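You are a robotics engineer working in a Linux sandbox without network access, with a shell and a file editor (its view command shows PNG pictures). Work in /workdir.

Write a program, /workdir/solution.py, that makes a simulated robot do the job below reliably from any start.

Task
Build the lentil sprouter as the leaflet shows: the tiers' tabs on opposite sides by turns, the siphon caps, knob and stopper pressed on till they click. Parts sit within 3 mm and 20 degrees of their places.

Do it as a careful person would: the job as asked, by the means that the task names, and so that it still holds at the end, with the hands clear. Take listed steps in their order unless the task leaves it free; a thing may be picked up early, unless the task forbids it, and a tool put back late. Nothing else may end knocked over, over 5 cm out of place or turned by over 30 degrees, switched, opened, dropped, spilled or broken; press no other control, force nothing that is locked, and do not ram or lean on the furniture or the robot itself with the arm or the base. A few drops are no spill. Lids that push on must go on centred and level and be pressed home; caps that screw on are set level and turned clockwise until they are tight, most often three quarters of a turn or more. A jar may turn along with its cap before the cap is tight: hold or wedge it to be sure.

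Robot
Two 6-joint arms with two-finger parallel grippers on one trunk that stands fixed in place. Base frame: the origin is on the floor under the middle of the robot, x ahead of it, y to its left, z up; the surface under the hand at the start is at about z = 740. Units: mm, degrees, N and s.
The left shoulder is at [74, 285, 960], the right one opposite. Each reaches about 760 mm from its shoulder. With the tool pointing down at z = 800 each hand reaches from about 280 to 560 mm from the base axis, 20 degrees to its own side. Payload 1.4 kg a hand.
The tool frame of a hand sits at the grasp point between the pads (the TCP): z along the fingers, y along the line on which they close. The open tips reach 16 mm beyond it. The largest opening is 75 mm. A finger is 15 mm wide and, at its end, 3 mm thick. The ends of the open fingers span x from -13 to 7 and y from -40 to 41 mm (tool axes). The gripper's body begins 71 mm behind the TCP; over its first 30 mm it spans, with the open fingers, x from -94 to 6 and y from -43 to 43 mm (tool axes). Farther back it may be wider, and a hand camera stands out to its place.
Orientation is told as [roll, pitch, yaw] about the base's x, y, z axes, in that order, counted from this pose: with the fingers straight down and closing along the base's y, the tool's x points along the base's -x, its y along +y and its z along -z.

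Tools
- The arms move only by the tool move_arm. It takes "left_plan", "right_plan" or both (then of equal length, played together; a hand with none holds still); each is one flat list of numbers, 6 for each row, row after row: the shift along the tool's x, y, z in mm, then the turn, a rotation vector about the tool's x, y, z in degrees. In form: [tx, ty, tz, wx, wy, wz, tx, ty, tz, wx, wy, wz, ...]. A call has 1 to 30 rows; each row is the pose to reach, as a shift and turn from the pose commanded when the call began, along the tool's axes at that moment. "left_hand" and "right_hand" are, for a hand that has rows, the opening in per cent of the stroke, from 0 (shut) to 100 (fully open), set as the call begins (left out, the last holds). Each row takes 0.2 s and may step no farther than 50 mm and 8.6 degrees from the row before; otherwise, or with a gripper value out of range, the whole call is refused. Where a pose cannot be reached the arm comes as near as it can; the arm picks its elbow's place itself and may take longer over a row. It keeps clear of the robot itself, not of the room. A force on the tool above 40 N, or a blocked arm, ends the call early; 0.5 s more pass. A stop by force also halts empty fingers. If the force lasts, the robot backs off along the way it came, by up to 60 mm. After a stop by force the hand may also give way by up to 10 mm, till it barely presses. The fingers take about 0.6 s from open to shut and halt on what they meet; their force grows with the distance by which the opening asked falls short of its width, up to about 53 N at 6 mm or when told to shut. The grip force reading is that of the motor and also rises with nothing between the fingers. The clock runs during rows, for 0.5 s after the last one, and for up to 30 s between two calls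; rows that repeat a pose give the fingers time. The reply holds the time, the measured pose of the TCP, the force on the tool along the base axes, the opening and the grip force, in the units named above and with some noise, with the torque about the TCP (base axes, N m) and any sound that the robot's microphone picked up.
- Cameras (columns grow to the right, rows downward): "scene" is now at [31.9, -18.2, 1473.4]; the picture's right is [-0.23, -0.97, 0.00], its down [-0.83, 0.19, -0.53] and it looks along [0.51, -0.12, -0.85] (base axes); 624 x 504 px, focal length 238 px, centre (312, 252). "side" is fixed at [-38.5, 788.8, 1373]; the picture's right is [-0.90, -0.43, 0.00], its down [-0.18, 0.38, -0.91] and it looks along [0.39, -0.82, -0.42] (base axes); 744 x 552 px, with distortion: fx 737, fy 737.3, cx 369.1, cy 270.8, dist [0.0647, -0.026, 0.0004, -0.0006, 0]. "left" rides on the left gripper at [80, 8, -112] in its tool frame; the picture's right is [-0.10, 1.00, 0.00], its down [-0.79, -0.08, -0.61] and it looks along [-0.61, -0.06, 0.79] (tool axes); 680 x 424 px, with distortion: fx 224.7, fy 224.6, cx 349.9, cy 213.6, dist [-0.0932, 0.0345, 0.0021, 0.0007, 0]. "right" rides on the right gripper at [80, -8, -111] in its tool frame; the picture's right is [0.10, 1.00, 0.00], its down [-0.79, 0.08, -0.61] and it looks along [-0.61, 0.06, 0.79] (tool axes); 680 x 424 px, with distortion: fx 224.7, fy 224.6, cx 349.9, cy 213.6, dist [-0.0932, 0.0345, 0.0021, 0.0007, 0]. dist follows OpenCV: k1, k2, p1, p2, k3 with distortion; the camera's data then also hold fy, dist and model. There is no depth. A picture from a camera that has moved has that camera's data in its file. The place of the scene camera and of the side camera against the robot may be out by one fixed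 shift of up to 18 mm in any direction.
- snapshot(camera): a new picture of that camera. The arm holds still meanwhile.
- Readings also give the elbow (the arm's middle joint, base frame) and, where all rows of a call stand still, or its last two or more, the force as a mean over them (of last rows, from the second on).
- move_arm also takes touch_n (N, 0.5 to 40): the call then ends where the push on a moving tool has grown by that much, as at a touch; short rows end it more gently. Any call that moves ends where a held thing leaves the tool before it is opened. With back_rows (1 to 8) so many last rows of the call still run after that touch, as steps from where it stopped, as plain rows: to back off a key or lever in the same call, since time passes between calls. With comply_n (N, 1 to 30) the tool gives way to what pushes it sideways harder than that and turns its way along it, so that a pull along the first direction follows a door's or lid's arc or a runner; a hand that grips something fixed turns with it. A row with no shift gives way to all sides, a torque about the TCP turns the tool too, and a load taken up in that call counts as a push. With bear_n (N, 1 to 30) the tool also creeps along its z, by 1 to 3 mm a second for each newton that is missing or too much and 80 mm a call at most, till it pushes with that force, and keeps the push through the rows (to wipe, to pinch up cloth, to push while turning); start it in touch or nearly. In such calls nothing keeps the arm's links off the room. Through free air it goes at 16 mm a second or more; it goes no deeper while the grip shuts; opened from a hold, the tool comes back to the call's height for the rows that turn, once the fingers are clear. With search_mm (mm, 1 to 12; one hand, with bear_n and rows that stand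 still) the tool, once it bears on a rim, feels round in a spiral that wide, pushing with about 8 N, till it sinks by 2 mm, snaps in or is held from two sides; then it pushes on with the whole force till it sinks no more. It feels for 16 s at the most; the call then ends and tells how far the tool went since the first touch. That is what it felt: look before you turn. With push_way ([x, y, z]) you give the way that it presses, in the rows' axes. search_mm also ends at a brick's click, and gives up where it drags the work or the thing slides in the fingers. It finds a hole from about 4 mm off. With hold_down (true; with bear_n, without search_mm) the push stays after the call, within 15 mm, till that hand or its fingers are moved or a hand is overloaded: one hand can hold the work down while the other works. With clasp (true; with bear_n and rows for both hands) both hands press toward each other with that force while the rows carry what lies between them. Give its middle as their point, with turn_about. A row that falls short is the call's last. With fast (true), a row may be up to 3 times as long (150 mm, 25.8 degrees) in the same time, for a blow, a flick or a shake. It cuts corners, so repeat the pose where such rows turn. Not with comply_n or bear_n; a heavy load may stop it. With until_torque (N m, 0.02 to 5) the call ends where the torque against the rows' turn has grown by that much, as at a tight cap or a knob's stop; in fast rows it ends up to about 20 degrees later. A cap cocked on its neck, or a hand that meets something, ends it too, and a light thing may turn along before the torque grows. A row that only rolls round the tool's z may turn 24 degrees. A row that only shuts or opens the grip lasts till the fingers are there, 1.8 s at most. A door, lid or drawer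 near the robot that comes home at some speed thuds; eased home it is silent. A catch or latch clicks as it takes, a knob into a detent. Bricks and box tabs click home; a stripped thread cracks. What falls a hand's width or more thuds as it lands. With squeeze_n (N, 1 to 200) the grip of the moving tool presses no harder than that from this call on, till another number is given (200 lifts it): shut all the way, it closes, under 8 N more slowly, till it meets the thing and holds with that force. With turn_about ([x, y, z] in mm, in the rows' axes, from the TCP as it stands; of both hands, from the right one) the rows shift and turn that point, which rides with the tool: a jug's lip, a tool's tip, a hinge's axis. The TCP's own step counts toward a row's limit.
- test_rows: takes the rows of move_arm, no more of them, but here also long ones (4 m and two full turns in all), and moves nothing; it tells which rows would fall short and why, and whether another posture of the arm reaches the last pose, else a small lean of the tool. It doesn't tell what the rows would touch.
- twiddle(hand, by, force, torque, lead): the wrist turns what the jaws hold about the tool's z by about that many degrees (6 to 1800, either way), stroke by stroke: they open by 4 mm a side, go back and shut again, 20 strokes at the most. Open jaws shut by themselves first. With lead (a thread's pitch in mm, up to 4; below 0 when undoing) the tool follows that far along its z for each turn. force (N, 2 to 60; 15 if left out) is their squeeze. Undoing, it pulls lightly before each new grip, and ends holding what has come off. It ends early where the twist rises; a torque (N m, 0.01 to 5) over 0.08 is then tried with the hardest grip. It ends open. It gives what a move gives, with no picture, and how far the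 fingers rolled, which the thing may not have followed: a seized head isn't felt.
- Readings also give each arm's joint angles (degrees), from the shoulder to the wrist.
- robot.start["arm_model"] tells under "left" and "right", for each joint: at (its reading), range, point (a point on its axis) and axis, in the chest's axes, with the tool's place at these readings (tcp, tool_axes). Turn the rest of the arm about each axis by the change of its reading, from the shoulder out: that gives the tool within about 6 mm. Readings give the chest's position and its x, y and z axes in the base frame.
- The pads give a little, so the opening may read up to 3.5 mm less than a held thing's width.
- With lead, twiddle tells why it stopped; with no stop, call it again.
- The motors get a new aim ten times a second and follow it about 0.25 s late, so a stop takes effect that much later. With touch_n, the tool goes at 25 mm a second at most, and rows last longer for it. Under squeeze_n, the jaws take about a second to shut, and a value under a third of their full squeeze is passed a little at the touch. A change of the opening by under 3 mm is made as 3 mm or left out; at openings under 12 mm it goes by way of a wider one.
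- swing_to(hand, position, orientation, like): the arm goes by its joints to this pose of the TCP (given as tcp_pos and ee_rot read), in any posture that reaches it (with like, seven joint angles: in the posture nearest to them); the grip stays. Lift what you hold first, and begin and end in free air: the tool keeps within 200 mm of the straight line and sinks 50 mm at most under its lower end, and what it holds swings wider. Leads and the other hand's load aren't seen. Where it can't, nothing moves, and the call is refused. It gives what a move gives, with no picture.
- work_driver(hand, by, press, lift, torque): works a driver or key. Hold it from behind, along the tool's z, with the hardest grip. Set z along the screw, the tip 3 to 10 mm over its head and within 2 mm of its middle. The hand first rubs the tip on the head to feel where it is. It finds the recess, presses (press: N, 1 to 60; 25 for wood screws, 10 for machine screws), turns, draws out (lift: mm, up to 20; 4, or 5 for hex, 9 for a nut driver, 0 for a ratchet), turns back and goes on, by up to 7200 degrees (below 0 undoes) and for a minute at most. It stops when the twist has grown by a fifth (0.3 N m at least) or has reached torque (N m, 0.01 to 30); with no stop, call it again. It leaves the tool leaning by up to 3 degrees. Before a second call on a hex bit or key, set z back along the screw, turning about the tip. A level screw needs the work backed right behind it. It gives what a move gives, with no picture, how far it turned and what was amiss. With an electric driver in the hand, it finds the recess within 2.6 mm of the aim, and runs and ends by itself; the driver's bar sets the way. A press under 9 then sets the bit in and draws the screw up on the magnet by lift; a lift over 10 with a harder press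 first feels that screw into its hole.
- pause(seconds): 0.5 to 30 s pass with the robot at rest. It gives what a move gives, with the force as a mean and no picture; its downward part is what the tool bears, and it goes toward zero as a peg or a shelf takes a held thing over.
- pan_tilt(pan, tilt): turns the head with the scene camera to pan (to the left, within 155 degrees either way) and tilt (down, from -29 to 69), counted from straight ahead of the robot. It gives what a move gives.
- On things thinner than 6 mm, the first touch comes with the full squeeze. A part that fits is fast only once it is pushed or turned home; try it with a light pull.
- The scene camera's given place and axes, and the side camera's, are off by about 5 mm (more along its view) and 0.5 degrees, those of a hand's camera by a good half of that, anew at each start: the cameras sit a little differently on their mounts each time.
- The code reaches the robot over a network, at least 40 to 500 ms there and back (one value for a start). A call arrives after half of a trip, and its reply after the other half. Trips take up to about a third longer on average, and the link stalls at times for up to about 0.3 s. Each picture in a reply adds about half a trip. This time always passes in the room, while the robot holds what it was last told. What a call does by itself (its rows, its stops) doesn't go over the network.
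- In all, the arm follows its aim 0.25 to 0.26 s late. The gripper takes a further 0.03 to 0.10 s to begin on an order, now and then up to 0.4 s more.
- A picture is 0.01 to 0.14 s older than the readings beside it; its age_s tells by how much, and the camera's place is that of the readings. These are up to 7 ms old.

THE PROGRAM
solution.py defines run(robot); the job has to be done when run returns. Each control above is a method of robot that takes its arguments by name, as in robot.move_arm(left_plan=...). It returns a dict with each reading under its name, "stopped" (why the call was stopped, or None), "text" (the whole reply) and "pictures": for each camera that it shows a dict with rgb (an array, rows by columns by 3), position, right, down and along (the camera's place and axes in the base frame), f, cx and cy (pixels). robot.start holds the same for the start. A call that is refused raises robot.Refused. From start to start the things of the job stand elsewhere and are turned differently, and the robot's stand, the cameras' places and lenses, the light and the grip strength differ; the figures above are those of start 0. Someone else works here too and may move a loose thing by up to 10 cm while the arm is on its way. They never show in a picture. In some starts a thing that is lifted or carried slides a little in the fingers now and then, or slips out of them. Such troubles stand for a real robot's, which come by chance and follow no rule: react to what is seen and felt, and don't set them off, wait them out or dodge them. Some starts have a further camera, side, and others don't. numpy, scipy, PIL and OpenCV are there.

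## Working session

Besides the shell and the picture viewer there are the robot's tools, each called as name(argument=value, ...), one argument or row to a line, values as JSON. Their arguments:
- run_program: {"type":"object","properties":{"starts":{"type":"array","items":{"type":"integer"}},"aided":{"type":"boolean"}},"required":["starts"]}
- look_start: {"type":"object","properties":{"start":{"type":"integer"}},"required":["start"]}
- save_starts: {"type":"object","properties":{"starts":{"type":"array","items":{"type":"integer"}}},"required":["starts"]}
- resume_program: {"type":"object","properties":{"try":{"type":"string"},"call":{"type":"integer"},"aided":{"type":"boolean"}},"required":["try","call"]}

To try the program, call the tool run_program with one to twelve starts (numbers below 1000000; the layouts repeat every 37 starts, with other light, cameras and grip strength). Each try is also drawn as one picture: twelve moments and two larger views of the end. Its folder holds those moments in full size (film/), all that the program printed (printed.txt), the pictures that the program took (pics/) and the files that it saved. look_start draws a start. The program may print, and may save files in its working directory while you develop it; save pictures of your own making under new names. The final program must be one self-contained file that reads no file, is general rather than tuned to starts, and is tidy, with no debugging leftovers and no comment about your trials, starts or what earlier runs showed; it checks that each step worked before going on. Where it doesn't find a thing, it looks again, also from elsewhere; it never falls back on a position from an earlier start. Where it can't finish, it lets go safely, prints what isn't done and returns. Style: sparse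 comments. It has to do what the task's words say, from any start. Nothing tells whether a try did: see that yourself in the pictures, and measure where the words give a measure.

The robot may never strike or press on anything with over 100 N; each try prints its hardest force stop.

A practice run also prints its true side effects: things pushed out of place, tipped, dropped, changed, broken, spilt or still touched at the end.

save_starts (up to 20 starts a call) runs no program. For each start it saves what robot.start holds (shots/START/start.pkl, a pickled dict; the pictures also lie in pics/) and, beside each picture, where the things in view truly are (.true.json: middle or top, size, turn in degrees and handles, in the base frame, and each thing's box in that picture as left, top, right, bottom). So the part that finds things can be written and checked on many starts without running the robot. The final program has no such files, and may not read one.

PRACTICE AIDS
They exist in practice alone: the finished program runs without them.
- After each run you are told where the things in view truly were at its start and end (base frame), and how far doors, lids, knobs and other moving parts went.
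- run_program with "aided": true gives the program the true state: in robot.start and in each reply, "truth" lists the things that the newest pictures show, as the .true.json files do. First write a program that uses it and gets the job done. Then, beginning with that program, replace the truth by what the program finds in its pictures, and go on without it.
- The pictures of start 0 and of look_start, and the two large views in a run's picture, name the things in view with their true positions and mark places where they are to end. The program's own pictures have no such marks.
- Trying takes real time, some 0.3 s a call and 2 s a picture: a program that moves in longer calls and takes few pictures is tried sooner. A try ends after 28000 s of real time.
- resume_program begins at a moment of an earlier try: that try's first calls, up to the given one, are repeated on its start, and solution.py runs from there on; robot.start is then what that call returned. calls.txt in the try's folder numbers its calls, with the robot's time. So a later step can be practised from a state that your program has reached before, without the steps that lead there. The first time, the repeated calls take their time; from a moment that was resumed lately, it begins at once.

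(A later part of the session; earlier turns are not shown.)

run_program(
  starts=[90,91,92,93,94,95,96,97,98,99,100,120],
)

```text
start 90: the program ran to its end; ended at 532 s after 374 calls; force stops 0; side effects: none; picture: runs/044_start90/film.png
truly, at the start (base frame, mm): sprouter catch bowl middle [543.0, -224.0, 765.0], turned -89.0 degrees; green sprouting tier middle [570.0, -478.0, 761.0], turned -132.0 degrees; yellow sprouting tier middle [410.0, -5.0, 761.0], turned 67.0 degrees; orange sprouting tier middle [571.0, -52.0, 761.0], turned 11.0 degrees; sprouter lid middle [401.0, -416.0, 752.0], turned -69.0 degrees; siphon cap middle [453.0, -146.0, 751.0], turned -78.0 degrees; siphon cap middle [399.0, -225.0, 751.0], turned -95.0 degrees; siphon cap middle [470.0, -338.0, 749.0], turned 59.0 degrees; wooden lid knob middle [326.0, -238.0, 754.0], turned -15.0 degrees; filler stopper middle [353.0, -310.0, 752.0], turned 21.0 degrees; vent cap middle [343.0, 153.0, 748.0], turned -89.0 degrees; stuffer crosshead middle [437.0, 214.0, 751.0], turned -85.0 degrees; hand wheel middle [533.0, 151.0, 752.0], turned -89.0 degrees; wing nut middle [346.0, 293.0, 750.0], turned -59.0 degrees; stuffer piston middle [576.0, 246.0, 822.0], turned -149.0 degrees; wing nut middle [345.0, 378.0, 750.0], turned -119.0 degrees
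truly, at the end (base frame, mm): sprouter catch bowl middle [543.0, -224.0, 765.0], turned -89.0 degrees; green sprouting tier middle [545.0, -234.0, 805.0], turned -88.0 degrees; yellow sprouting tier middle [543.0, -215.0, 841.0], turned 94.0 degrees; orange sprouting tier middle [545.0, -235.0, 877.0], turned -82.0 degrees; sprouter lid middle [543.0, -225.0, 904.0], turned -84.0 degrees; siphon cap middle [542.0, -201.0, 841.0], turned -134.0 degrees; siphon cap middle [547.0, -249.0, 877.0], turned -22.0 degrees; siphon cap middle [545.0, -248.0, 805.0], turned 65.0 degrees; wooden lid knob middle [543.0, -225.0, 916.0], turned 30.0 degrees; filler stopper middle [546.0, -260.0, 915.0], turned 116.0 degrees; wing nut middle [345.0, 378.0, 750.0], turned -119.0 degrees; stuffing nozzle middle [374.0, 478.0, 751.0], turned -89.0 degrees; wing nut middle [346.0, 293.0, 750.0], turned -59.0 degrees; piston seal middle [436.0, 604.0, 745.0], turned -89.0 degrees
Trouble: the siphon cap has been moved.
The sprouter is built.
calls 374 time 532.0 cpu 70

start 91: the program ran to its end; ended at 698 s after 415 calls; force stops 0; side effects: none; picture: runs/044_start91/film.png
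truly, at the start (base frame, mm): sprouter catch bowl middle [597.0, -163.0, 765.0], turned -113.0 degrees; green sprouting tier middle [669.0, -373.0, 761.0], turned -40.0 degrees; yellow sprouting tier middle [442.0, 98.0, 761.0], turned 65.0 degrees; orange sprouting tier middle [606.0, 54.0, 761.0], turned 11.0 degrees; sprouter lid middle [416.0, -316.0, 752.0], turned 138.0 degrees; siphon cap middle [438.0, -60.0, 749.0], turned 157.0 degrees; siphon cap middle [425.0, -112.0, 751.0], turned -99.0 degrees; siphon cap middle [523.0, -275.0, 749.0], turned -21.0 degrees; wooden lid knob middle [369.0, -132.0, 754.0], turned 142.0 degrees; filler stopper middle [347.0, -211.0, 752.0], turned 96.0 degrees; wing nut middle [381.0, 399.0, 750.0], turned -59.0 degrees; wing nut middle [380.0, 484.0, 750.0], turned -119.0 degrees; vent cap middle [378.0, 259.0, 748.0], turned -89.0 degrees; stuffer crosshead middle [472.0, 320.0, 751.0], turned -85.0 degrees; stuffing nozzle middle [410.0, 584.0, 751.0], turned -89.0 degrees; stuffer stand middle [570.0, 512.0, 824.0], turned -89.0 degrees
truly, at the end (base frame, mm): sprouter catch bowl middle [597.0, -163.0, 765.0], turned -113.0 degrees; green sprouting tier middle [598.0, -174.0, 805.0], turned -85.0 degrees; yellow sprouting tier middle [597.0, -154.0, 841.0], turned 95.0 degrees; orange sprouting tier middle [598.0, -173.0, 877.0], turned -84.0 degrees; sprouter lid middle [597.0, -164.0, 904.0], turned -85.0 degrees; siphon cap middle [596.0, -140.0, 841.0], turned -133.0 degrees; siphon cap middle [600.0, -187.0, 877.0], turned -66.0 degrees; siphon cap middle [599.0, -188.0, 805.0], turned -5.0 degrees; wooden lid knob middle [597.0, -164.0, 916.0], turned -115.0 degrees; filler stopper middle [600.0,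 -199.0, 915.0], turned -151.0 degrees; wing nut middle [380.0, 484.0, 750.0], turned -119.0 degrees; wing nut middle [381.0, 399.0, 750.0], turned -59.0 degrees; stuffing nozzle middle [410.0, 584.0, 751.0], turned -89.0 degrees; vent cap middle [378.0, 259.0, 748.0], turned -89.0 degrees; stuffer crosshead middle [472.0, 320.0, 751.0], turned -85.0 degrees
The sprouter is built.
calls 415 time 697.6 cpu 87

start 92: the program ran to its end; ended at 792 s after 443 calls; force stops 0; side effects: none; picture: runs/044_start92/film.png
truly, at the start (base frame, mm): sprouter catch bowl middle [529.0, -211.0, 765.0], turned -114.0 degrees; green sprouting tier middle [552.0, -420.0, 761.0], turned 131.0 degrees; yellow sprouting tier middle [368.0, 43.0, 761.0], turned 64.0 degrees; orange sprouting tier middle [535.0, -17.0, 761.0], turned 11.0 degrees; sprouter lid middle [344.0, -378.0, 752.0], turned 64.0 degrees; siphon cap middle [372.0, -255.0, 749.0], turned 178.0 degrees; siphon cap middle [398.0, -173.0, 751.0], turned -60.0 degrees; siphon cap middle [440.0, -149.0, 749.0], turned -122.0 degrees; wooden lid knob middle [290.0, -211.0, 754.0], turned 174.0 degrees; filler stopper middle [285.0, -115.0, 752.0], turned 67.0 degrees; vent cap middle [307.0, 188.0, 748.0], turned -89.0 degrees; hand wheel middle [497.0, 186.0, 752.0], turned -89.0 degrees; stuffer crosshead middle [402.0, 250.0, 751.0], turned -85.0 degrees; wing nut middle [310.0, 328.0, 750.0], turned -59.0 degrees; stuffer piston middle [541.0, 282.0, 822.0], turned -149.0 degrees
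truly, at the end (base frame, mm): sprouter catch bowl middle [529.0, -211.0, 765.0], turned -114.0 degrees; green sprouting tier middle [530.0, -221.0, 805.0], turned -89.0 degrees; yellow sprouting tier middle [529.0, -201.0, 841.0], turned 91.0 degrees; orange sprouting tier middle [530.0, -221.0, 877.0], turned -87.0 degrees; sprouter lid middle [529.0, -209.0, 904.0], turned -87.0 degrees; siphon cap middle [528.0, -187.0, 841.0], turned -97.0 degrees; siphon cap middle [531.0, -235.0, 877.0], turned 90.0 degrees; siphon cap middle [530.0, -235.0, 805.0], turned -51.0 degrees; wooden lid knob middle [529.0, -209.0, 916.0], turned -63.0 degrees; filler stopper middle [531.0, -244.0, 915.0], turned 39.0 degrees; wing nut middle [309.0, 413.0, 750.0], turned -119.0 degrees; wing nut middle [310.0, 328.0, 750.0], turned -59.0 degrees; stuffing nozzle middle [339.0, 514.0, 751.0], turned -89.0 degrees; vent cap middle [307.0, 188.0, 748.0], turned -89.0 degrees; piston seal middle [401.0, 640.0, 745.0], turned -89.0 degrees; stuffer crosshead middle [402.0, 250.0, 751.0], turned -85.0 degrees
The sprouter is built.
calls 443 time 791.8 cpu 117

start 93: the program ran to its end; ended at 700 s after 414 calls; force stops 0; side effects: none; picture: runs/044_start93/film.png
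truly, at the start (base frame, mm): sprouter catch bowl middle [543.0, -224.0, 765.0], turned -89.0 degrees; green sprouting tier middle [576.0, -396.0, 761.0], turned -9.0 degrees; yellow sprouting tier middle [400.0, 13.0, 761.0], turned 61.0 degrees; orange sprouting tier middle [571.0, -52.0, 761.0], turned 11.0 degrees; sprouter lid middle [365.0, -431.0, 752.0], turned 23.0 degrees; siphon cap middle [422.0, -145.0, 749.0], turned 104.0 degrees; siphon cap middle [414.0, -201.0, 751.0], turned -87.0 degrees; siphon cap middle [455.0, -306.0, 749.0], turned -44.0 degrees; wooden lid knob middle [314.0, -116.0, 754.0], turned -124.0 degrees; filler stopper middle [384.0, -272.0, 752.0], turned 60.0 degrees; vent cap middle [343.0, 153.0, 748.0], turned -89.0 degrees; stuffer crosshead middle [437.0, 214.0, 751.0], turned -85.0 degrees; hand wheel middle [533.0, 151.0, 752.0], turned -89.0 degrees; wing nut middle [346.0, 293.0, 750.0], turned -59.0 degrees; stuffer piston middle [576.0, 246.0, 822.0], turned -149.0 degrees; wing nut middle [345.0, 378.0, 750.0], turned -119.0 degrees
truly, at the end (base frame, mm): sprouter catch bowl middle [543.0, -224.0, 765.0], turned -89.0 degrees; green sprouting tier middle [545.0, -235.0, 805.0], turned -88.0 degrees; yellow sprouting tier middle [544.0, -216.0, 841.0], turned 92.0 degrees; orange sprouting tier middle [544.0, -235.0, 877.0], turned -85.0 degrees; sprouter lid middle [543.0, -224.0, 904.0], turned -87.0 degrees; siphon cap middle [543.0, -202.0, 841.0], turned 0.0 degrees; siphon cap middle [545.0, -249.0, 877.0], turned -14.0 degrees; siphon cap middle [545.0, -249.0, 805.0], turned 65.0 degrees; wooden lid knob middle [543.0, -224.0, 916.0], turned -21.0 degrees; filler stopper middle [545.0, -259.0,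 915.0], turned -175.0 degrees; wing nut middle [345.0, 378.0, 750.0], turned -119.0 degrees; stuffing nozzle middle [374.0, 478.0, 751.0], turned -89.0 degrees; wing nut middle [346.0, 293.0, 750.0], turned -59.0 degrees; piston seal middle [436.0, 604.0, 745.0], turned -89.0 degrees; vent cap middle [343.0, 153.0, 748.0], turned -89.0 degrees; stuffer crosshead middle [437.0, 214.0, 751.0], turned -85.0 degrees
The sprouter is built.
calls 414 time 699.7 cpu 90

start 94: the program ran to its end; ended at 668 s after 395 calls; force stops 0; side effects: none; picture: runs/044_start94/film.png
truly, at the start (base frame, mm): sprouter catch bowl middle [508.0, -259.0, 765.0], turned -89.0 degrees; green sprouting tier middle [540.0, -431.0, 761.0], turned -9.0 degrees; yellow sprouting tier middle [376.0, -43.0, 761.0], turned 54.0 degrees; orange sprouting tier middle [535.0, -87.0, 761.0], turned 11.0 degrees; sprouter lid middle [359.0, -485.0, 752.0], turned 133.0 degrees; siphon cap middle [432.0, -172.0, 749.0], turned 138.0 degrees; siphon cap middle [405.0, -221.0, 751.0], turned -101.0 degrees; siphon cap middle [369.0, -314.0, 749.0], turned -85.0 degrees; wooden lid knob middle [326.0, -207.0, 754.0], turned -62.0 degrees; filler stopper middle [319.0, -262.0, 752.0], turned -37.0 degrees; vent cap middle [307.0, 118.0, 748.0], turned -89.0 degrees; stuffer crosshead middle [401.0, 179.0, 751.0], turned -85.0 degrees; hand wheel middle [497.0, 115.0, 752.0], turned -89.0 degrees; wing nut middle [310.0, 258.0, 750.0], turned -59.0 degrees; stuffer piston middle [541.0, 211.0, 822.0], turned -149.0 degrees; wing nut middle [309.0, 343.0, 750.0], turned -119.0 degrees
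truly, at the end (base frame, mm): sprouter catch bowl middle [508.0, -259.0, 765.0], turned -89.0 degrees; green sprouting tier middle [509.0, -270.0, 805.0], turned -88.0 degrees; yellow sprouting tier middle [509.0, -251.0, 841.0], turned 92.0 degrees; orange sprouting tier middle [509.0, -272.0, 877.0], turned -89.0 degrees; sprouter lid middle [507.0, -262.0, 904.0], turned -90.0 degrees; siphon cap middle [510.0, -284.0, 805.0], turned -9.0 degrees; siphon cap middle [509.0, -237.0, 841.0], turned 70.0 degrees; siphon cap middle [509.0, -286.0, 877.0], turned 1.0 degrees; wooden lid knob middle [507.0, -262.0, 916.0], turned -30.0 degrees; filler stopper middle [507.0, -297.0, 915.0], turned 92.0 degrees; wing nut middle [309.0, 343.0, 750.0], turned -119.0 degrees; stuffing nozzle middle [339.0, 443.0, 751.0], turned -89.0 degrees; wing nut middle [310.0, 258.0, 750.0], turned -59.0 degrees; piston seal middle [401.0, 569.0, 745.0], turned -89.0 degrees; stuffer stand middle [500.0, 370.0, 824.0], turned -89.0 degrees
The sprouter is built.
calls 395 time 667.8 cpu 105

start 95: the program ran to its end; ended at 1007 s after 669 calls; force stops 0; side effects: none; picture: runs/044_start95/film.png
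truly, at the start (base frame, mm): sprouter catch bowl middle [576.0, -261.0, 765.0], turned -106.0 degrees; green sprouting tier middle [611.0, -431.0, 761.0], turned -9.0 degrees; yellow sprouting tier middle [430.0, -61.0, 761.0], turned 72.0 degrees; orange sprouting tier middle [661.0, -8.0, 761.0], turned -134.0 degrees; sprouter lid middle [400.0, -403.0, 752.0], turned 143.0 degrees; siphon cap middle [518.0, -126.0, 749.0], turned 179.0 degrees; siphon cap middle [468.0, -230.0, 751.0], turned -99.0 degrees; siphon cap middle [451.0, -309.0, 749.0], turned -147.0 degrees; wooden lid knob middle [367.0, -180.0, 754.0], turned 149.0 degrees; filler stopper middle [357.0, -230.0, 752.0], turned -43.0 degrees; wing nut middle [380.0, 343.0, 750.0], turned -119.0 degrees; wing nut middle [381.0, 258.0, 750.0], turned -59.0 degrees; stuffing nozzle middle [410.0, 443.0, 751.0], turned -89.0 degrees; stuffer crosshead middle [472.0, 179.0, 751.0], turned -85.0 degrees; vent cap middle [378.0, 118.0, 748.0], turned -89.0 degrees; stuffer stand middle [570.0, 371.0, 824.0], turned -89.0 degrees
truly, at the end (base frame, mm): sprouter catch bowl middle [576.0, -261.0, 765.0], turned -106.0 degrees; green sprouting tier middle [576.0, -272.0, 805.0], turned -91.0 degrees; yellow sprouting tier middle [577.0, -251.0, 841.0], turned 88.0 degrees; orange sprouting tier middle [577.0, -271.0, 877.0], turned -89.0 degrees; sprouter lid middle [577.0, -261.0, 904.0], turned -93.0 degrees; siphon cap middle [577.0, -237.0, 841.0], turned 9.0 degrees; siphon cap middle [577.0, -285.0, 877.0], turned -100.0 degrees; siphon cap middle [576.0, -286.0, 805.0], turned -22.0 degrees; wooden lid knob middle [577.0, -261.0, 916.0], turned -95.0 degrees; filler stopper middle [575.0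, -296.0, 915.0], turned 63.0 degrees; wing nut middle [380.0, 343.0, 750.0], turned -119.0 degrees; stuffing nozzle middle [410.0, 443.0, 751.0], turned -89.0 degrees; wing nut middle [381.0, 258.0, 750.0], turned -59.0 degrees; piston seal middle [471.0, 569.0, 745.0], turned -89.0 degrees
Trouble: the orange tier is not to be found.
The sprouter is built.
calls 669 time 1006.6 cpu 161

start 96: the program ran to its end; ended at 600 s after 392 calls; force stops 0; side effects: none; picture: runs/044_start96/film.png
truly, at the start (base frame, mm): sprouter catch bowl middle [600.0, -147.0, 765.0], turned -66.0 degrees; green sprouting tier middle [634.0, -358.0, 761.0], turned 158.0 degrees; yellow sprouting tier middle [436.0, 98.0, 761.0], turned 40.0 degrees; orange sprouting tier middle [606.0, 54.0, 761.0], turned 11.0 degrees; sprouter lid middle [437.0, -300.0, 752.0], turned -60.0 degrees; siphon cap middle [469.0, -170.0, 749.0], turned -129.0 degrees; siphon cap middle [444.0, -96.0, 751.0], turned -83.0 degrees; siphon cap middle [557.0, -281.0, 749.0], turned 21.0 degrees; wooden lid knob middle [382.0, -29.0, 754.0], turned -117.0 degrees; filler stopper middle [422.0, -182.0, 752.0], turned -142.0 degrees; vent cap middle [378.0, 259.0, 748.0], turned -89.0 degrees; stuffer crosshead middle [472.0, 320.0, 751.0], turned -85.0 degrees; hand wheel middle [568.0, 257.0, 752.0], turned -89.0 degrees; wing nut middle [381.0, 399.0, 750.0], turned -59.0 degrees
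truly, at the end (base frame, mm): sprouter catch bowl middle [600.0, -147.0, 765.0], turned -66.0 degrees; green sprouting tier middle [600.0, -157.0, 805.0], turned -89.0 degrees; yellow sprouting tier middle [600.0, -138.0, 841.0], turned 88.0 degrees; orange sprouting tier middle [601.0, -158.0, 877.0], turned -88.0 degrees; sprouter lid middle [600.0, -149.0, 904.0], turned -89.0 degrees; siphon cap middle [600.0, -171.0, 805.0], turned 175.0 degrees; siphon cap middle [602.0, -172.0, 877.0], turned -54.0 degrees; siphon cap middle [601.0, -124.0, 841.0], turned 28.0 degrees; wooden lid knob middle [600.0, -149.0, 916.0], turned -28.0 degrees; filler stopper middle [601.0, -184.0, 915.0], turned -55.0 degrees; wing nut middle [380.0, 484.0, 750.0], turned -119.0 degrees; wing nut middle [381.0, 399.0, 750.0], turned -59.0 degrees; stuffing nozzle middle [410.0, 584.0, 751.0], turned -89.0 degrees; vent cap middle [378.0, 259.0, 748.0], turned -89.0 degrees; stuffer crosshead middle [472.0, 320.0, 751.0], turned -85.0 degrees
The sprouter is built.
calls 392 time 599.6 cpu 82

start 97: the program ran to its end; ended at 893 s after 523 calls; force stops 0; side effects: none; picture: runs/044_start97/film.png
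truly, at the start (base frame, mm): sprouter catch bowl middle [608.0, -152.0, 765.0], turned -107.0 degrees; green sprouting tier middle [646.0, -325.0, 761.0], turned -9.0 degrees; yellow sprouting tier middle [472.0, 93.0, 761.0], turned 39.0 degrees; orange sprouting tier middle [646.0, 40.0, 761.0], turned 14.0 degrees; sprouter lid middle [467.0, -385.0, 752.0], turned -66.0 degrees; siphon cap middle [491.0, -243.0, 749.0], turned -34.0 degrees; siphon cap middle [486.0, -179.0, 751.0], turned -92.0 degrees; siphon cap middle [416.0, -270.0, 749.0], turned -82.0 degrees; wooden lid knob middle [431.0, -192.0, 754.0], turned -104.0 degrees; filler stopper middle [463.0, -120.0, 752.0], turned -18.0 degrees; vent cap middle [413.0, 224.0, 748.0], turned -89.0 degrees; stuffer crosshead middle [508.0, 285.0, 751.0], turned -85.0 degrees; wing nut middle [416.0, 364.0, 750.0], turned -59.0 degrees; hand wheel middle [604.0, 221.0, 752.0], turned -89.0 degrees
truly, at the end (base frame, mm): sprouter catch bowl middle [608.0, -152.0, 765.0], turned -107.0 degrees; green sprouting tier middle [608.0, -163.0, 805.0], turned -89.0 degrees; yellow sprouting tier middle [609.0, -144.0, 841.0], turned 88.0 degrees; orange sprouting tier middle [609.0, -164.0, 877.0], turned -90.0 degrees; sprouter lid middle [608.0, -154.0, 904.0], turned -92.0 degrees; siphon cap middle [608.0, -177.0, 805.0], turned 119.0 degrees; siphon cap middle [609.0, -130.0, 841.0], turned 29.0 degrees; siphon cap middle [609.0, -178.0, 877.0], turned -10.0 degrees; wooden lid knob middle [608.0, -154.0, 916.0], turned 5.0 degrees; filler stopper middle [606.0, -189.0, 915.0], turned 39.0 degrees; wing nut middle [415.0, 449.0, 750.0], turned -119.0 degrees; wing nut middle [416.0, 364.0, 750.0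], turned -59.0 degrees; stuffing nozzle middle [445.0, 549.0, 751.0], turned -89.0 degrees; vent cap middle [413.0, 224.0, 748.0], turned -89.0 degrees
Trouble: the siphon cap slipped out of the fingers.
The sprouter is built.
calls 523 time 892.7 cpu 106

start 98: the program ran to its end; ended at 707 s after 401 calls; force stops 0; side effects: none; picture: runs/044_start98/film.png
truly, at the start (base frame, mm): sprouter catch bowl middle [508.0, -189.0, 765.0], turned -89.0 degrees; green sprouting tier middle [540.0, -360.0, 761.0], turned -9.0 degrees; yellow sprouting tier middle [354.0, 61.0, 761.0], turned -124.0 degrees; orange sprouting tier middle [524.0, -2.0, 761.0], turned 27.0 degrees; sprouter lid middle [340.0, -382.0, 752.0], turned 137.0 degrees; siphon cap middle [424.0, -74.0, 749.0], turned 136.0 degrees; siphon cap middle [370.0, -155.0, 751.0], turned -113.0 degrees; siphon cap middle [427.0, -289.0, 749.0], turned 99.0 degrees; wooden lid knob middle [328.0, -206.0, 754.0], turned -33.0 degrees; filler stopper middle [273.0, -320.0, 752.0], turned 156.0 degrees; vent cap middle [307.0, 188.0, 748.0], turned -89.0 degrees; stuffer crosshead middle [402.0, 250.0, 751.0], turned -85.0 degrees; hand wheel middle [497.0, 186.0, 752.0], turned -89.0 degrees; wing nut middle [310.0, 328.0, 750.0], turned -59.0 degrees; stuffer piston middle [541.0, 282.0, 822.0], turned -149.0 degrees
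truly, at the end (base frame, mm): sprouter catch bowl middle [508.0, -189.0, 765.0], turned -89.0 degrees; green sprouting tier middle [509.0, -200.0, 805.0], turned -89.0 degrees; yellow sprouting tier middle [508.0, -181.0, 841.0], turned 91.0 degrees; orange sprouting tier middle [509.0, -201.0, 877.0], turned -89.0 degrees; sprouter lid middle [509.0, -190.0, 904.0], turned -89.0 degrees; siphon cap middle [508.0, -167.0, 841.0], turned -116.0 degrees; siphon cap middle [509.0, -215.0, 877.0], turned 28.0 degrees; siphon cap middle [509.0, -214.0, 805.0], turned -2.0 degrees; wooden lid knob middle [509.0, -190.0, 916.0], turned 88.0 degrees; filler stopper middle [510.0, -225.0, 915.0], turned -53.0 degrees; wing nut middle [309.0, 413.0, 750.0], turned -119.0 degrees; stuffing nozzle middle [339.0, 514.0, 751.0], turned -89.0 degrees; wing nut middle [310.0, 328.0, 750.0], turned -59.0 degrees; vent cap middle [307.0, 188.0, 748.0], turned -89.0 degrees; piston seal middle [401.0, 640.0, 745.0], turned -89.0 degrees; stuffer crosshead middle [402.0, 250.0, 751.0], turned -85.0 degrees
The sprouter is built.
calls 401 time 706.5 cpu 100

start 99: the program ran to its end; ended at 720 s after 436 calls; force stops 0; side effects: none; picture: runs/044_start99/film.png
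truly, at the start (base frame, mm): sprouter catch bowl middle [500.0, -235.0, 765.0], turned -115.0 degrees; green sprouting tier middle [467.0, -442.0, 761.0], turned -126.0 degrees; yellow sprouting tier middle [327.0, 32.0, 761.0], turned 49.0 degrees; orange sprouting tier middle [468.0, -29.0, 761.0], turned 56.0 degrees; sprouter lid middle [294.0, -392.0, 752.0], turned -138.0 degrees; siphon cap middle [370.0, -158.0, 749.0], turned -167.0 degrees; siphon cap middle [341.0, -225.0, 751.0], turned -88.0 degrees; siphon cap middle [393.0, -287.0, 749.0], turned -39.0 degrees; wooden lid knob middle [262.0, -239.0, 754.0], turned 126.0 degrees; filler stopper middle [310.0, -191.0, 752.0], turned -125.0 degrees; vent cap middle [272.0, 153.0, 748.0], turned -89.0 degrees; hand wheel middle [462.0, 151.0, 752.0], turned -89.0 degrees; stuffer crosshead middle [366.0, 214.0, 751.0], turned -85.0 degrees; wing nut middle [275.0, 293.0, 750.0], turned -59.0 degrees; stuffer piston middle [506.0, 246.0, 822.0], turned -149.0 degrees
truly, at the end (base frame, mm): sprouter catch bowl middle [500.0, -235.0, 765.0], turned -115.0 degrees; green sprouting tier middle [501.0, -244.0, 805.0], turned -88.0 degrees; yellow sprouting tier middle [500.0, -225.0, 841.0], turned 90.0 degrees; orange sprouting tier middle [499.0, -245.0, 877.0], turned -90.0 degrees; sprouter lid middle [500.0, -236.0, 904.0], turned -90.0 degrees; siphon cap middle [500.0, -211.0, 841.0], turned -121.0 degrees; siphon cap middle [499.0, -259.0, 877.0], turned 82.0 degrees; siphon cap middle [501.0, -258.0, 805.0], turned 60.0 degrees; wooden lid knob middle [500.0, -236.0, 916.0], turned -103.0 degrees; filler stopper middle [500.0, -271.0, 915.0], turned -4.0 degrees; wing nut middle [274.0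, 378.0, 750.0], turned -119.0 degrees; stuffing nozzle middle [304.0, 478.0, 751.0], turned -89.0 degrees; wing nut middle [275.0, 293.0, 750.0], turned -59.0 degrees; piston seal middle [366.0, 604.0, 745.0], turned -89.0 degrees; stuffer stand middle [464.0, 406.0, 824.0], turned -89.0 degrees; stuffer crosshead middle [366.0, 214.0, 751.0], turned -85.0 degrees
Trouble: the siphon cap has been moved.
The sprouter is built.
calls 436 time 720.2 cpu 116

start 100: the program ran to its end; ended at 1246 s after 705 calls; force stops 0; side effects: none; picture: runs/044_start100/film.png
truly, at the start (base frame, mm): sprouter catch bowl middle [543.0, 176.0, 765.0], turned -44.0 degrees; green sprouting tier middle [687.0, 77.0, 761.0], turned 36.0 degrees; yellow sprouting tier middle [256.0, 244.0, 761.0], turned 137.0 degrees; orange sprouting tier middle [454.0, 314.0, 761.0], turned 83.0 degrees; sprouter lid middle [578.0, -61.0, 752.0], turned -24.0 degrees; siphon cap middle [390.0, 155.0, 749.0], turned 140.0 degrees; siphon cap middle [426.0, 212.0, 749.0], turned 102.0 degrees; siphon cap middle [533.0, 57.0, 749.0], turned -146.0 degrees; wooden lid knob middle [417.0, 32.0, 754.0], turned -51.0 degrees; filler stopper middle [472.0, 6.0, 752.0], turned -80.0 degrees; hand wheel middle [270.0, 433.0, 752.0], turned -44.0 degrees; stuffer crosshead middle [157.0, 410.0, 751.0], turned -40.0 degrees; stuffer piston middle [234.0, 532.0, 822.0], turned -104.0 degrees
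truly, at the end (base frame, mm): sprouter catch bowl middle [543.0, 175.0, 765.0], turned -44.0 degrees; green sprouting tier middle [550.0, 168.0, 805.0], turned -48.0 degrees; yellow sprouting tier middle [536.0, 183.0, 841.0], turned 131.0 degrees; orange sprouting tier middle [550.0, 168.0, 877.0], turned -48.0 degrees; sprouter lid middle [545.0, 176.0, 904.0], turned -48.0 degrees; siphon cap middle [559.0, 158.0, 877.0], turned 170.0 degrees; siphon cap middle [527.0, 193.0, 841.0], turned 177.0 degrees; siphon cap middle [559.0, 158.0, 805.0], turned 42.0 degrees; wooden lid knob middle [545.0, 176.0, 916.0], turned 35.0 degrees; filler stopper middle [568.0, 150.0, 915.0], turned -28.0 degrees; stuffer piston middle [240.0, 547.0, 822.0], turned -106.0 degrees; hand wheel middle [270.0, 433.0, 752.0], turned -44.0 degrees; stuffer crosshead middle [157.0, 410.0, 751.0], turned -40.0 degrees; stuffer stand middle [92.0, 615.0, 824.0], turned -44.0 degrees; stuffing nozzle middle [-73.0, 553.0, 751.0], turned -44.0 degrees; leaflet middle [264.0, 793.0, 873.0], turned -44.0 degrees
Trouble: the siphon cap slipped out of the fingers.
Trouble: the siphon cap slipped out of the fingers.
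Trouble: the siphon cap slipped out of the fingers.
Trouble: the orange tier slipped out of the fingers.
The sprouter is built.
calls 705 time 1246.4 cpu 192

start 120: the program ran to its end; ended at 868 s after 471 calls; force stops 0; side effects: none; picture: runs/044_start120/film.png
truly, at the start (base frame, mm): sprouter catch bowl middle [579.0, -260.0, 765.0], turned -89.0 degrees; green sprouting tier middle [611.0, -431.0, 761.0], turned -9.0 degrees; yellow sprouting tier middle [454.0, -25.0, 761.0], turned 27.0 degrees; orange sprouting tier middle [606.0, -75.0, 761.0], turned 30.0 degrees; sprouter lid middle [387.0, -407.0, 752.0], turned -29.0 degrees; siphon cap middle [457.0, -195.0, 749.0], turned -152.0 degrees; siphon cap middle [422.0, -294.0, 751.0], turned -72.0 degrees; siphon cap middle [490.0, -375.0, 749.0], turned -140.0 degrees; wooden lid knob middle [393.0, -220.0, 754.0], turned 179.0 degrees; filler stopper middle [378.0, -163.0, 752.0], turned 91.0 degrees; vent cap middle [378.0, 117.0, 748.0], turned -89.0 degrees; stuffer crosshead middle [472.0, 179.0, 751.0], turned -85.0 degrees; wing nut middle [381.0, 258.0, 750.0], turned -59.0 degrees; hand wheel middle [568.0, 115.0, 752.0], turned -89.0 degrees; wing nut middle [380.0, 343.0, 750.0], turned -119.0 degrees; stuffer piston middle [612.0, 211.0, 822.0], turned -149.0 degrees
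truly, at the end (base frame, mm): sprouter catch bowl middle [579.0, -260.0, 765.0], turned -89.0 degrees; green sprouting tier middle [580.0, -270.0, 805.0], turned -90.0 degrees; yellow sprouting tier middle [580.0, -251.0, 841.0], turned 90.0 degrees; orange sprouting tier middle [580.0, -272.0, 877.0], turned -87.0 degrees; sprouter lid middle [578.0, -262.0, 904.0], turned -89.0 degrees; siphon cap middle [580.0, -284.0, 805.0], turned 68.0 degrees; siphon cap middle [581.0, -286.0, 877.0], turned 0.0 degrees; siphon cap middle [580.0, -237.0, 841.0], turned 15.0 degrees; wooden lid knob middle [578.0, -262.0, 916.0], turned -139.0 degrees; filler stopper middle [579.0, -297.0, 915.0], turned -177.0 degrees; wing nut middle [380.0, 343.0, 750.0], turned -119.0 degrees; stuffing nozzle middle [410.0, 443.0, 751.0], turned -89.0 degrees; wing nut middle [381.0, 258.0, 750.0], turned -59.0 degrees; piston seal middle [472.0, 569.0, 745.0], turned -89.0 degrees
Trouble: the fingers missed the green tier.
The sprouter is built.
calls 471 time 867.6 cpu 118
```

```bash
cd /workdir/dev; cat res.py; python res.py 044 | grep -v " held " | cut -c1-220; ls /workdir/runs/044_start94 | head -40
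```

```text
# res.py RUNPREFIX : verdicts from the last truth in the logs (aided) and the troubles
exec(open('/workdir/dev/lib.py').read())
for d in sorted(glob.glob('/workdir/runs/%s*'%sys.argv[1])):
    L=open(d+'/out.txt').read().split('\n')
    pokes=''; 
    for l in L:
        w=l.split()
        if len(w)>2 and w[2]=='poke': pokes+='p'
        if len(w)>2 and w[2]=='pushed': pokes+='!' if w[3]=='True' else '?'
        if len(w)>2 and w[2]=='DONE': pokes+=' '
        if len(w)>2 and w[2]=='grip': pokes+='g'
        if len(w)>2 and w[2]=='TROUBLE': pokes+='T'
    print('==',os.path.basename(d),pokes.strip())
    for l in L:
        w=l.split()
        if len(w)>2 and (w[2] in ('TROUBLE','MOVED','STOPPED','NOT','TEST') or (w[2]=='HEARD' and w[3]!='snap') or l.split()[2:4]==['pressed','top']): print('  ',' '.join(w[:1]+w[2:])[:150])
        if len(w)>2 and w[2]=='held':
            v=np.array(l[l.index('[')+1:l.index(']')].split(),float); q=float(w[w.index('q')+1])
            if norm(v)>3.5 or q<0.6: print('  ',' '.join(w[:1]+w[2:]))
== 044_start100 gp gggTgTggp! gp ggTggp! gTgp ggp! gp gp! gpp!
   139 TROUBLE the siphon cap slipped out of the fingers
   200 TROUBLE the siphon cap slipped out of the fingers
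   358 TROUBLE the siphon cap slipped out of the fingers
   471 TROUBLE the orange tier slipped out of the fingers
== 044_start120 Tgp gggp! gp gggp! gp gp! gp gpp! gp!
   35 MOVED [('green tier', array([-46.78, -0.03, -0.9 ]))] GONE [] of 6
   39 MOVED [('green tier', array([-47.44, -0.38, -0.97]))] GONE [] of 4
   41 MOVED [('green tier', array([-47.4 , -0.34, -0.92]))] GONE [] of 4
   42 TROUBLE the fingers missed the green tier
== 044_start90 gp ggp! gp gp! gp Tgp! gp gppppp! gp!
   208 MOVED [('siphon cap', array([ 34.64, -47.17, -1.53]))] GONE [] of 4
   210 MOVED [('siphon cap', array([ 34.5 , -46.73, -1.34]))] GONE [] of 4
   210 TROUBLE the siphon cap has been moved
== 044_start91 gp ggppp! gp ggpp! gp gp! gp gp! gp!
== 044_start92 gp gggp! gp gggp! gp gp! gp gp! gpp!
== 044_start93 gp ggp! gp ggp! gp gp! gpgp gpp! gp!
== 044_start94 gp gggp! gp gp! gp ggp! gp gpp! gp!
== 044_start95 gp gggp! gp gggp! Tgp gp! gp gp! gp!
   394 TROUBLE the orange tier is not to be found
== 044_start96 gp ggp! gp ggp! gp gp! gp gp! gp!
== 044_start97 gp ggTgp! gp gp! gppppppppgp ggpp! gp gp! gp!
   112 TROUBLE the siphon cap slipped out of the fingers
   128 MOVED [('siphon cap', array([-61.05, 93.04, -0.32]))] GONE [] of 4
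   139 MOVED [('yellow tier', array([-41.87, 31.2 , 0.32]))] GONE [] of 3
   141 MOVED [('yellow tier', array([-41.91, 31.15, 0.35]))] GONE [] of 3
== 044_start98 gp ggp! gp gggp! gp gp! gp gp! gp!
== 044_start99 gp ggp! gp gggp! gp Tgp! gp gp! gp!
   265 MOVED [] GONE ['siphon cap'] of 4
   267 MOVED [] GONE ['siphon cap'] of 4
   267 TROUBLE the siphon cap has been moved
calls.pkl
calls.txt
film
film.png
out.txt
pics
printed.txt
solution.py
state_023_done1.pkl
state_026_done2.pkl
state_041_over_green.pkl
state_051_done3.pkl
state_119_over_cap.pkl
state_132_done4.pkl
state_147_over_yellow.pkl
state_160_done5.pkl
state_179_over_cap.pkl
state_193_done6.pkl
state_211_over_orange.pkl
state_224_done7.pkl
state_271_over_cap.pkl
state_285_done8.pkl
state_302_over_lid.pkl
state_314_done9.pkl
state_332_over_knob.pkl
state_353_done10.pkl
state_375_over_stopper.pkl
state_393_done11.pkl
```

```bash
cd /workdir/runs; grep -E "straighten|nested|DONE" 044_start94/out.txt | cut -c1-200; echo; grep -E "travel|TROUBLE|DONE|choose|set down" 044_start100/out.txt | grep -vE "lack [0-3] of" | cut -c1-200
```

```text
 23   35.4 DONE finding the parts
 26   51.2 DONE placing the bowl
 46   85.4 straighten [-0.24 -0.14 -0.  ] [0.24 0.14 0.  ]
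 51   94.9 nested [ 0.78 -0.97 -0.82] tilt [0.78 0.6 ] q 0.87 yaw -88.0 of -89.0
 51   94.9 DONE stacking the green tier
130  246.3 straighten [-0.78  0.88 -0.  ] [ 0.56 -1.08  0.24]
132  249.5 DONE pressing a cap into the green tier
155  282.9 straighten [-0.75  0.34 -0.  ] [0.54 0.47 0.24]
160  289.1 nested [0.75 0.15 0.5 ] tilt [0.34 0.1 ] q 0.93 yaw 92.8 of 91.7
160  289.1 DONE stacking the yellow tier
191  344.2 straighten [-1.41  0.23 -0.  ] [ 0.6  -0.02  0.01]
193  347.4 DONE pressing a cap into the yellow tier
219  387.1 straighten [-3.13  2.42 -0.  ] [ 0.63  0.63 -0.14]
224  393.4 nested [-1.14 -0.12  0.  ] tilt [-0.17 -0.16] q 0.83 yaw -88.3 of -88.1
224  393.4 DONE stacking the orange tier
283  505.0 straighten [-1.43  1.89 -0.  ] [ 0.6  -0.15 -0.18]
285  508.2 DONE pressing a cap into the orange tier
309  546.7 straighten [-1.45  0.99 -0.  ] [ 0.13 -0.17 -0.07]
314  553.6 nested [1.14 1.03 0.47] tilt [-0.33 -0.07] q 1.00 yaw -89.9 of -89.7
314  553.6 DONE putting the lid on
351  600.0 straighten [-0.37  0.88 -0.  ] [ 0.37 -0.47 -0.  ]
353  603.3 DONE pressing the knob on
391  659.3 straighten [-2.34  1.88 -0.  ] [ 0.21 -0.25  0.17]
393  662.6 DONE pressing the stopper on

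 23   40.0 DONE finding the parts
 26   53.9 DONE placing the bowl
 32   63.0 choose left green tier 23 merit 227 of 442, cost 0 lean 50 [-28.03  71.75  48.75   8.85  77.41  -8.85] [ -3.83  45.33  83.71  51.26 137.87  92.73]
 66  117.4 DONE stacking the green tier
 72  125.4 choose left siphon cap 53 merit 232 of 116, cost 308 lean 24 [-31.61  64.32  55.34  47.75  66.82 -61.4 ] [ 26.4   32.32 119.11   6.91  75.2  -29.13]
 91  161.7 set down [0.6  1.47 0.53]
 99  171.3 choose left siphon cap 67 merit 226 of 432, cost 9 lean -18 [ 34.87  66.45  58.59  70.48  94.52 -21.94] [ 22.33  28.13 143.79 -37.92  68.58 -17.66]
117  207.7 set down [0.03 2.23 0.11]
124  217.4 travel left [388.28 492.9  834.93] [ 26.16  27.76 102.95  44.19  68.1  -77.45] cost 237 lack 4 of 27
127  223.1 choose left siphon cap 159 merit 252 of 380, cost 0 lean 15 [ 28.95  33.72 112.86  18.27  92.69  19.63] [-16.81  57.93  53.74  52.95  93.72  21.39]
139  243.4 TROUBLE the siphon cap slipped out of the fingers 
185  337.9 choose left siphon cap 170 merit 250 of 120, cost 338 lean 50 [ 18.49  27.92 150.08 -48.76  94.96   6.69] [-26.11  57.03  79.5   63.73 103.71 -55.57]
200  373.7 TROUBLE the siphon cap slipped out of the fingers 
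239  443.3 choose left siphon cap 66 merit 201 of 410, cost 6 lean -18 [-39.05  51.95  86.76  57.35  91.95  -9.99] [ 20.55  26.69 144.91 -33.74  60.29 -26.92]
256  479.8 set down [ 0.34  2.1  -1.15]
264  493.7 choose left siphon cap 194 merit 247 of 374, cost 0 lean 20 [ 33.37  32.22 114.3   26.78 106.7   74.06] [-15.    57.76  53.73  58.02 106.06  62.91]
287  528.8 DONE pressing a cap into the green tier
290  533.8 choose left yellow tier 172 merit 248 of 457, cost 0 lean 30 [  0.28   7.81 149.53   7.45 114.47  61.51] [ -7.49  56.98  48.03  58.5  113.94  58.77]
314  569.8 DONE stacking the yellow tier
320  582.3 choose left siphon cap 45 merit 202 of 410, cost 6 lean -18 [-27.85  50.14  89.7   48.32  72.96  58.34] [ 17.81  27.45 142.07 -29.18  55.77 -20.35]
330  613.3 travel left [369.03 492.95 803.55] [ 20.85  15.88 144.1  -22.42  60.71 -26.54] cost 596 lack 4 of 27
339  632.6 set down [1.53 1.63 0.74]
347  645.6 choose left siphon cap 201 merit 253 of 381, cost -0 lean 10 [ 27.91  33.74 111.66  29.97  96.75  69.46] [-14.93  50.1   59.64  60.66  93.69  34.34]
358  660.0 TROUBLE the siphon cap slipped out of the fingers 
395  729.4 travel left [314.78 499.98 848.46] [ 47.27   4.67 135.61  14.38 119.94  51.15] cost 498 lack 4 of 27
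399  740.0 choose left siphon cap 78 merit 73 of 293, cost -6 lean 42 [ 48.91  26.17 135.32   1.32 126.4   66.43] [  9.99  34.51 131.05  -2.95  57.23  85.21]
399  740.0 travel left [320.87 500.76 798.07] [ 48.89  18.09 133.6   11.14 126.4   66.43] cost 271 lack 5 of 539
423  787.8 set down [-0.27  2.43 -0.11]
432  806.0 choose left siphon cap 190 merit 253 of 381, cost -0 lean 10 [ 27.74  35.21 109.01  31.15  96.83  69.98] [-14.93  50.05  59.67  60.61  93.68  34.51]
458  843.8 DONE pressing a cap into the yellow tier
461  848.1 choose left orange tier 235 merit 250 of 465, cost 0 lean 25 [ -7.06  29.99 114.11  39.19  63.34 -99.86] [ -8.06  45.72  59.8   51.55 100.76  29.96]
471  867.0 TROUBLE the orange tier slipped out of the fingers 
507  930.3 choose left orange tier 243 merit 244 of 459, cost 0 lean 40 [ -9.1   23.86 130.01  10.22  50.42 -66.02] [ -4.87  51.06  53.48  54.63 123.47  59.3 ]
538  985.3 DONE stacking the orange tier
544  994.6 choose left siphon cap 80 merit 232 of 444, cost 3 lean -18 [-28.96  60.03  70.53  65.49  83.94  13.93] [ 20.5   36.27 117.01  27.71 135.42  93.7 ]
563 1039.1 set down [ 0.86 -0.6  -0.26]
571 1052.5 choose left siphon cap 253 merit 247 of 374, cost 0 lean 20 [  8.03  33.53 112.04  36.68 107.45 100.62] [-16.96  48.25  55.47  54.93  88.91   2.72]
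596 1090.7 DONE pressing a cap into the orange tier
599 1095.3 choose left lid 36 merit 228 of 443, cost 0 lean 40 [-33.48  67.72  52.12  20.41 102.    17.18] [ -6.52  41.24  63.64  59.92 125.98  68.67]
623 1129.7 DONE putting the lid on
629 1138.6 choose left knob 253 merit 247 of 422, cost 0 lean 20 [-35.97  44.96  89.53  35.36 106.54  64.89] [-15.56  42.17  57.15  59.3   89.51   4.31]
659 1182.2 DONE pressing the knob on
665 1191.5 choose left stopper 194 merit 242 of 350, cost 0 lean 25 [-34.39  50.37  80.37  27.11 103.09  34.93] [-17.62  44.53  53.4   55.58  88.8    2.09]
702 1239.3 DONE pressing the stopper on
```

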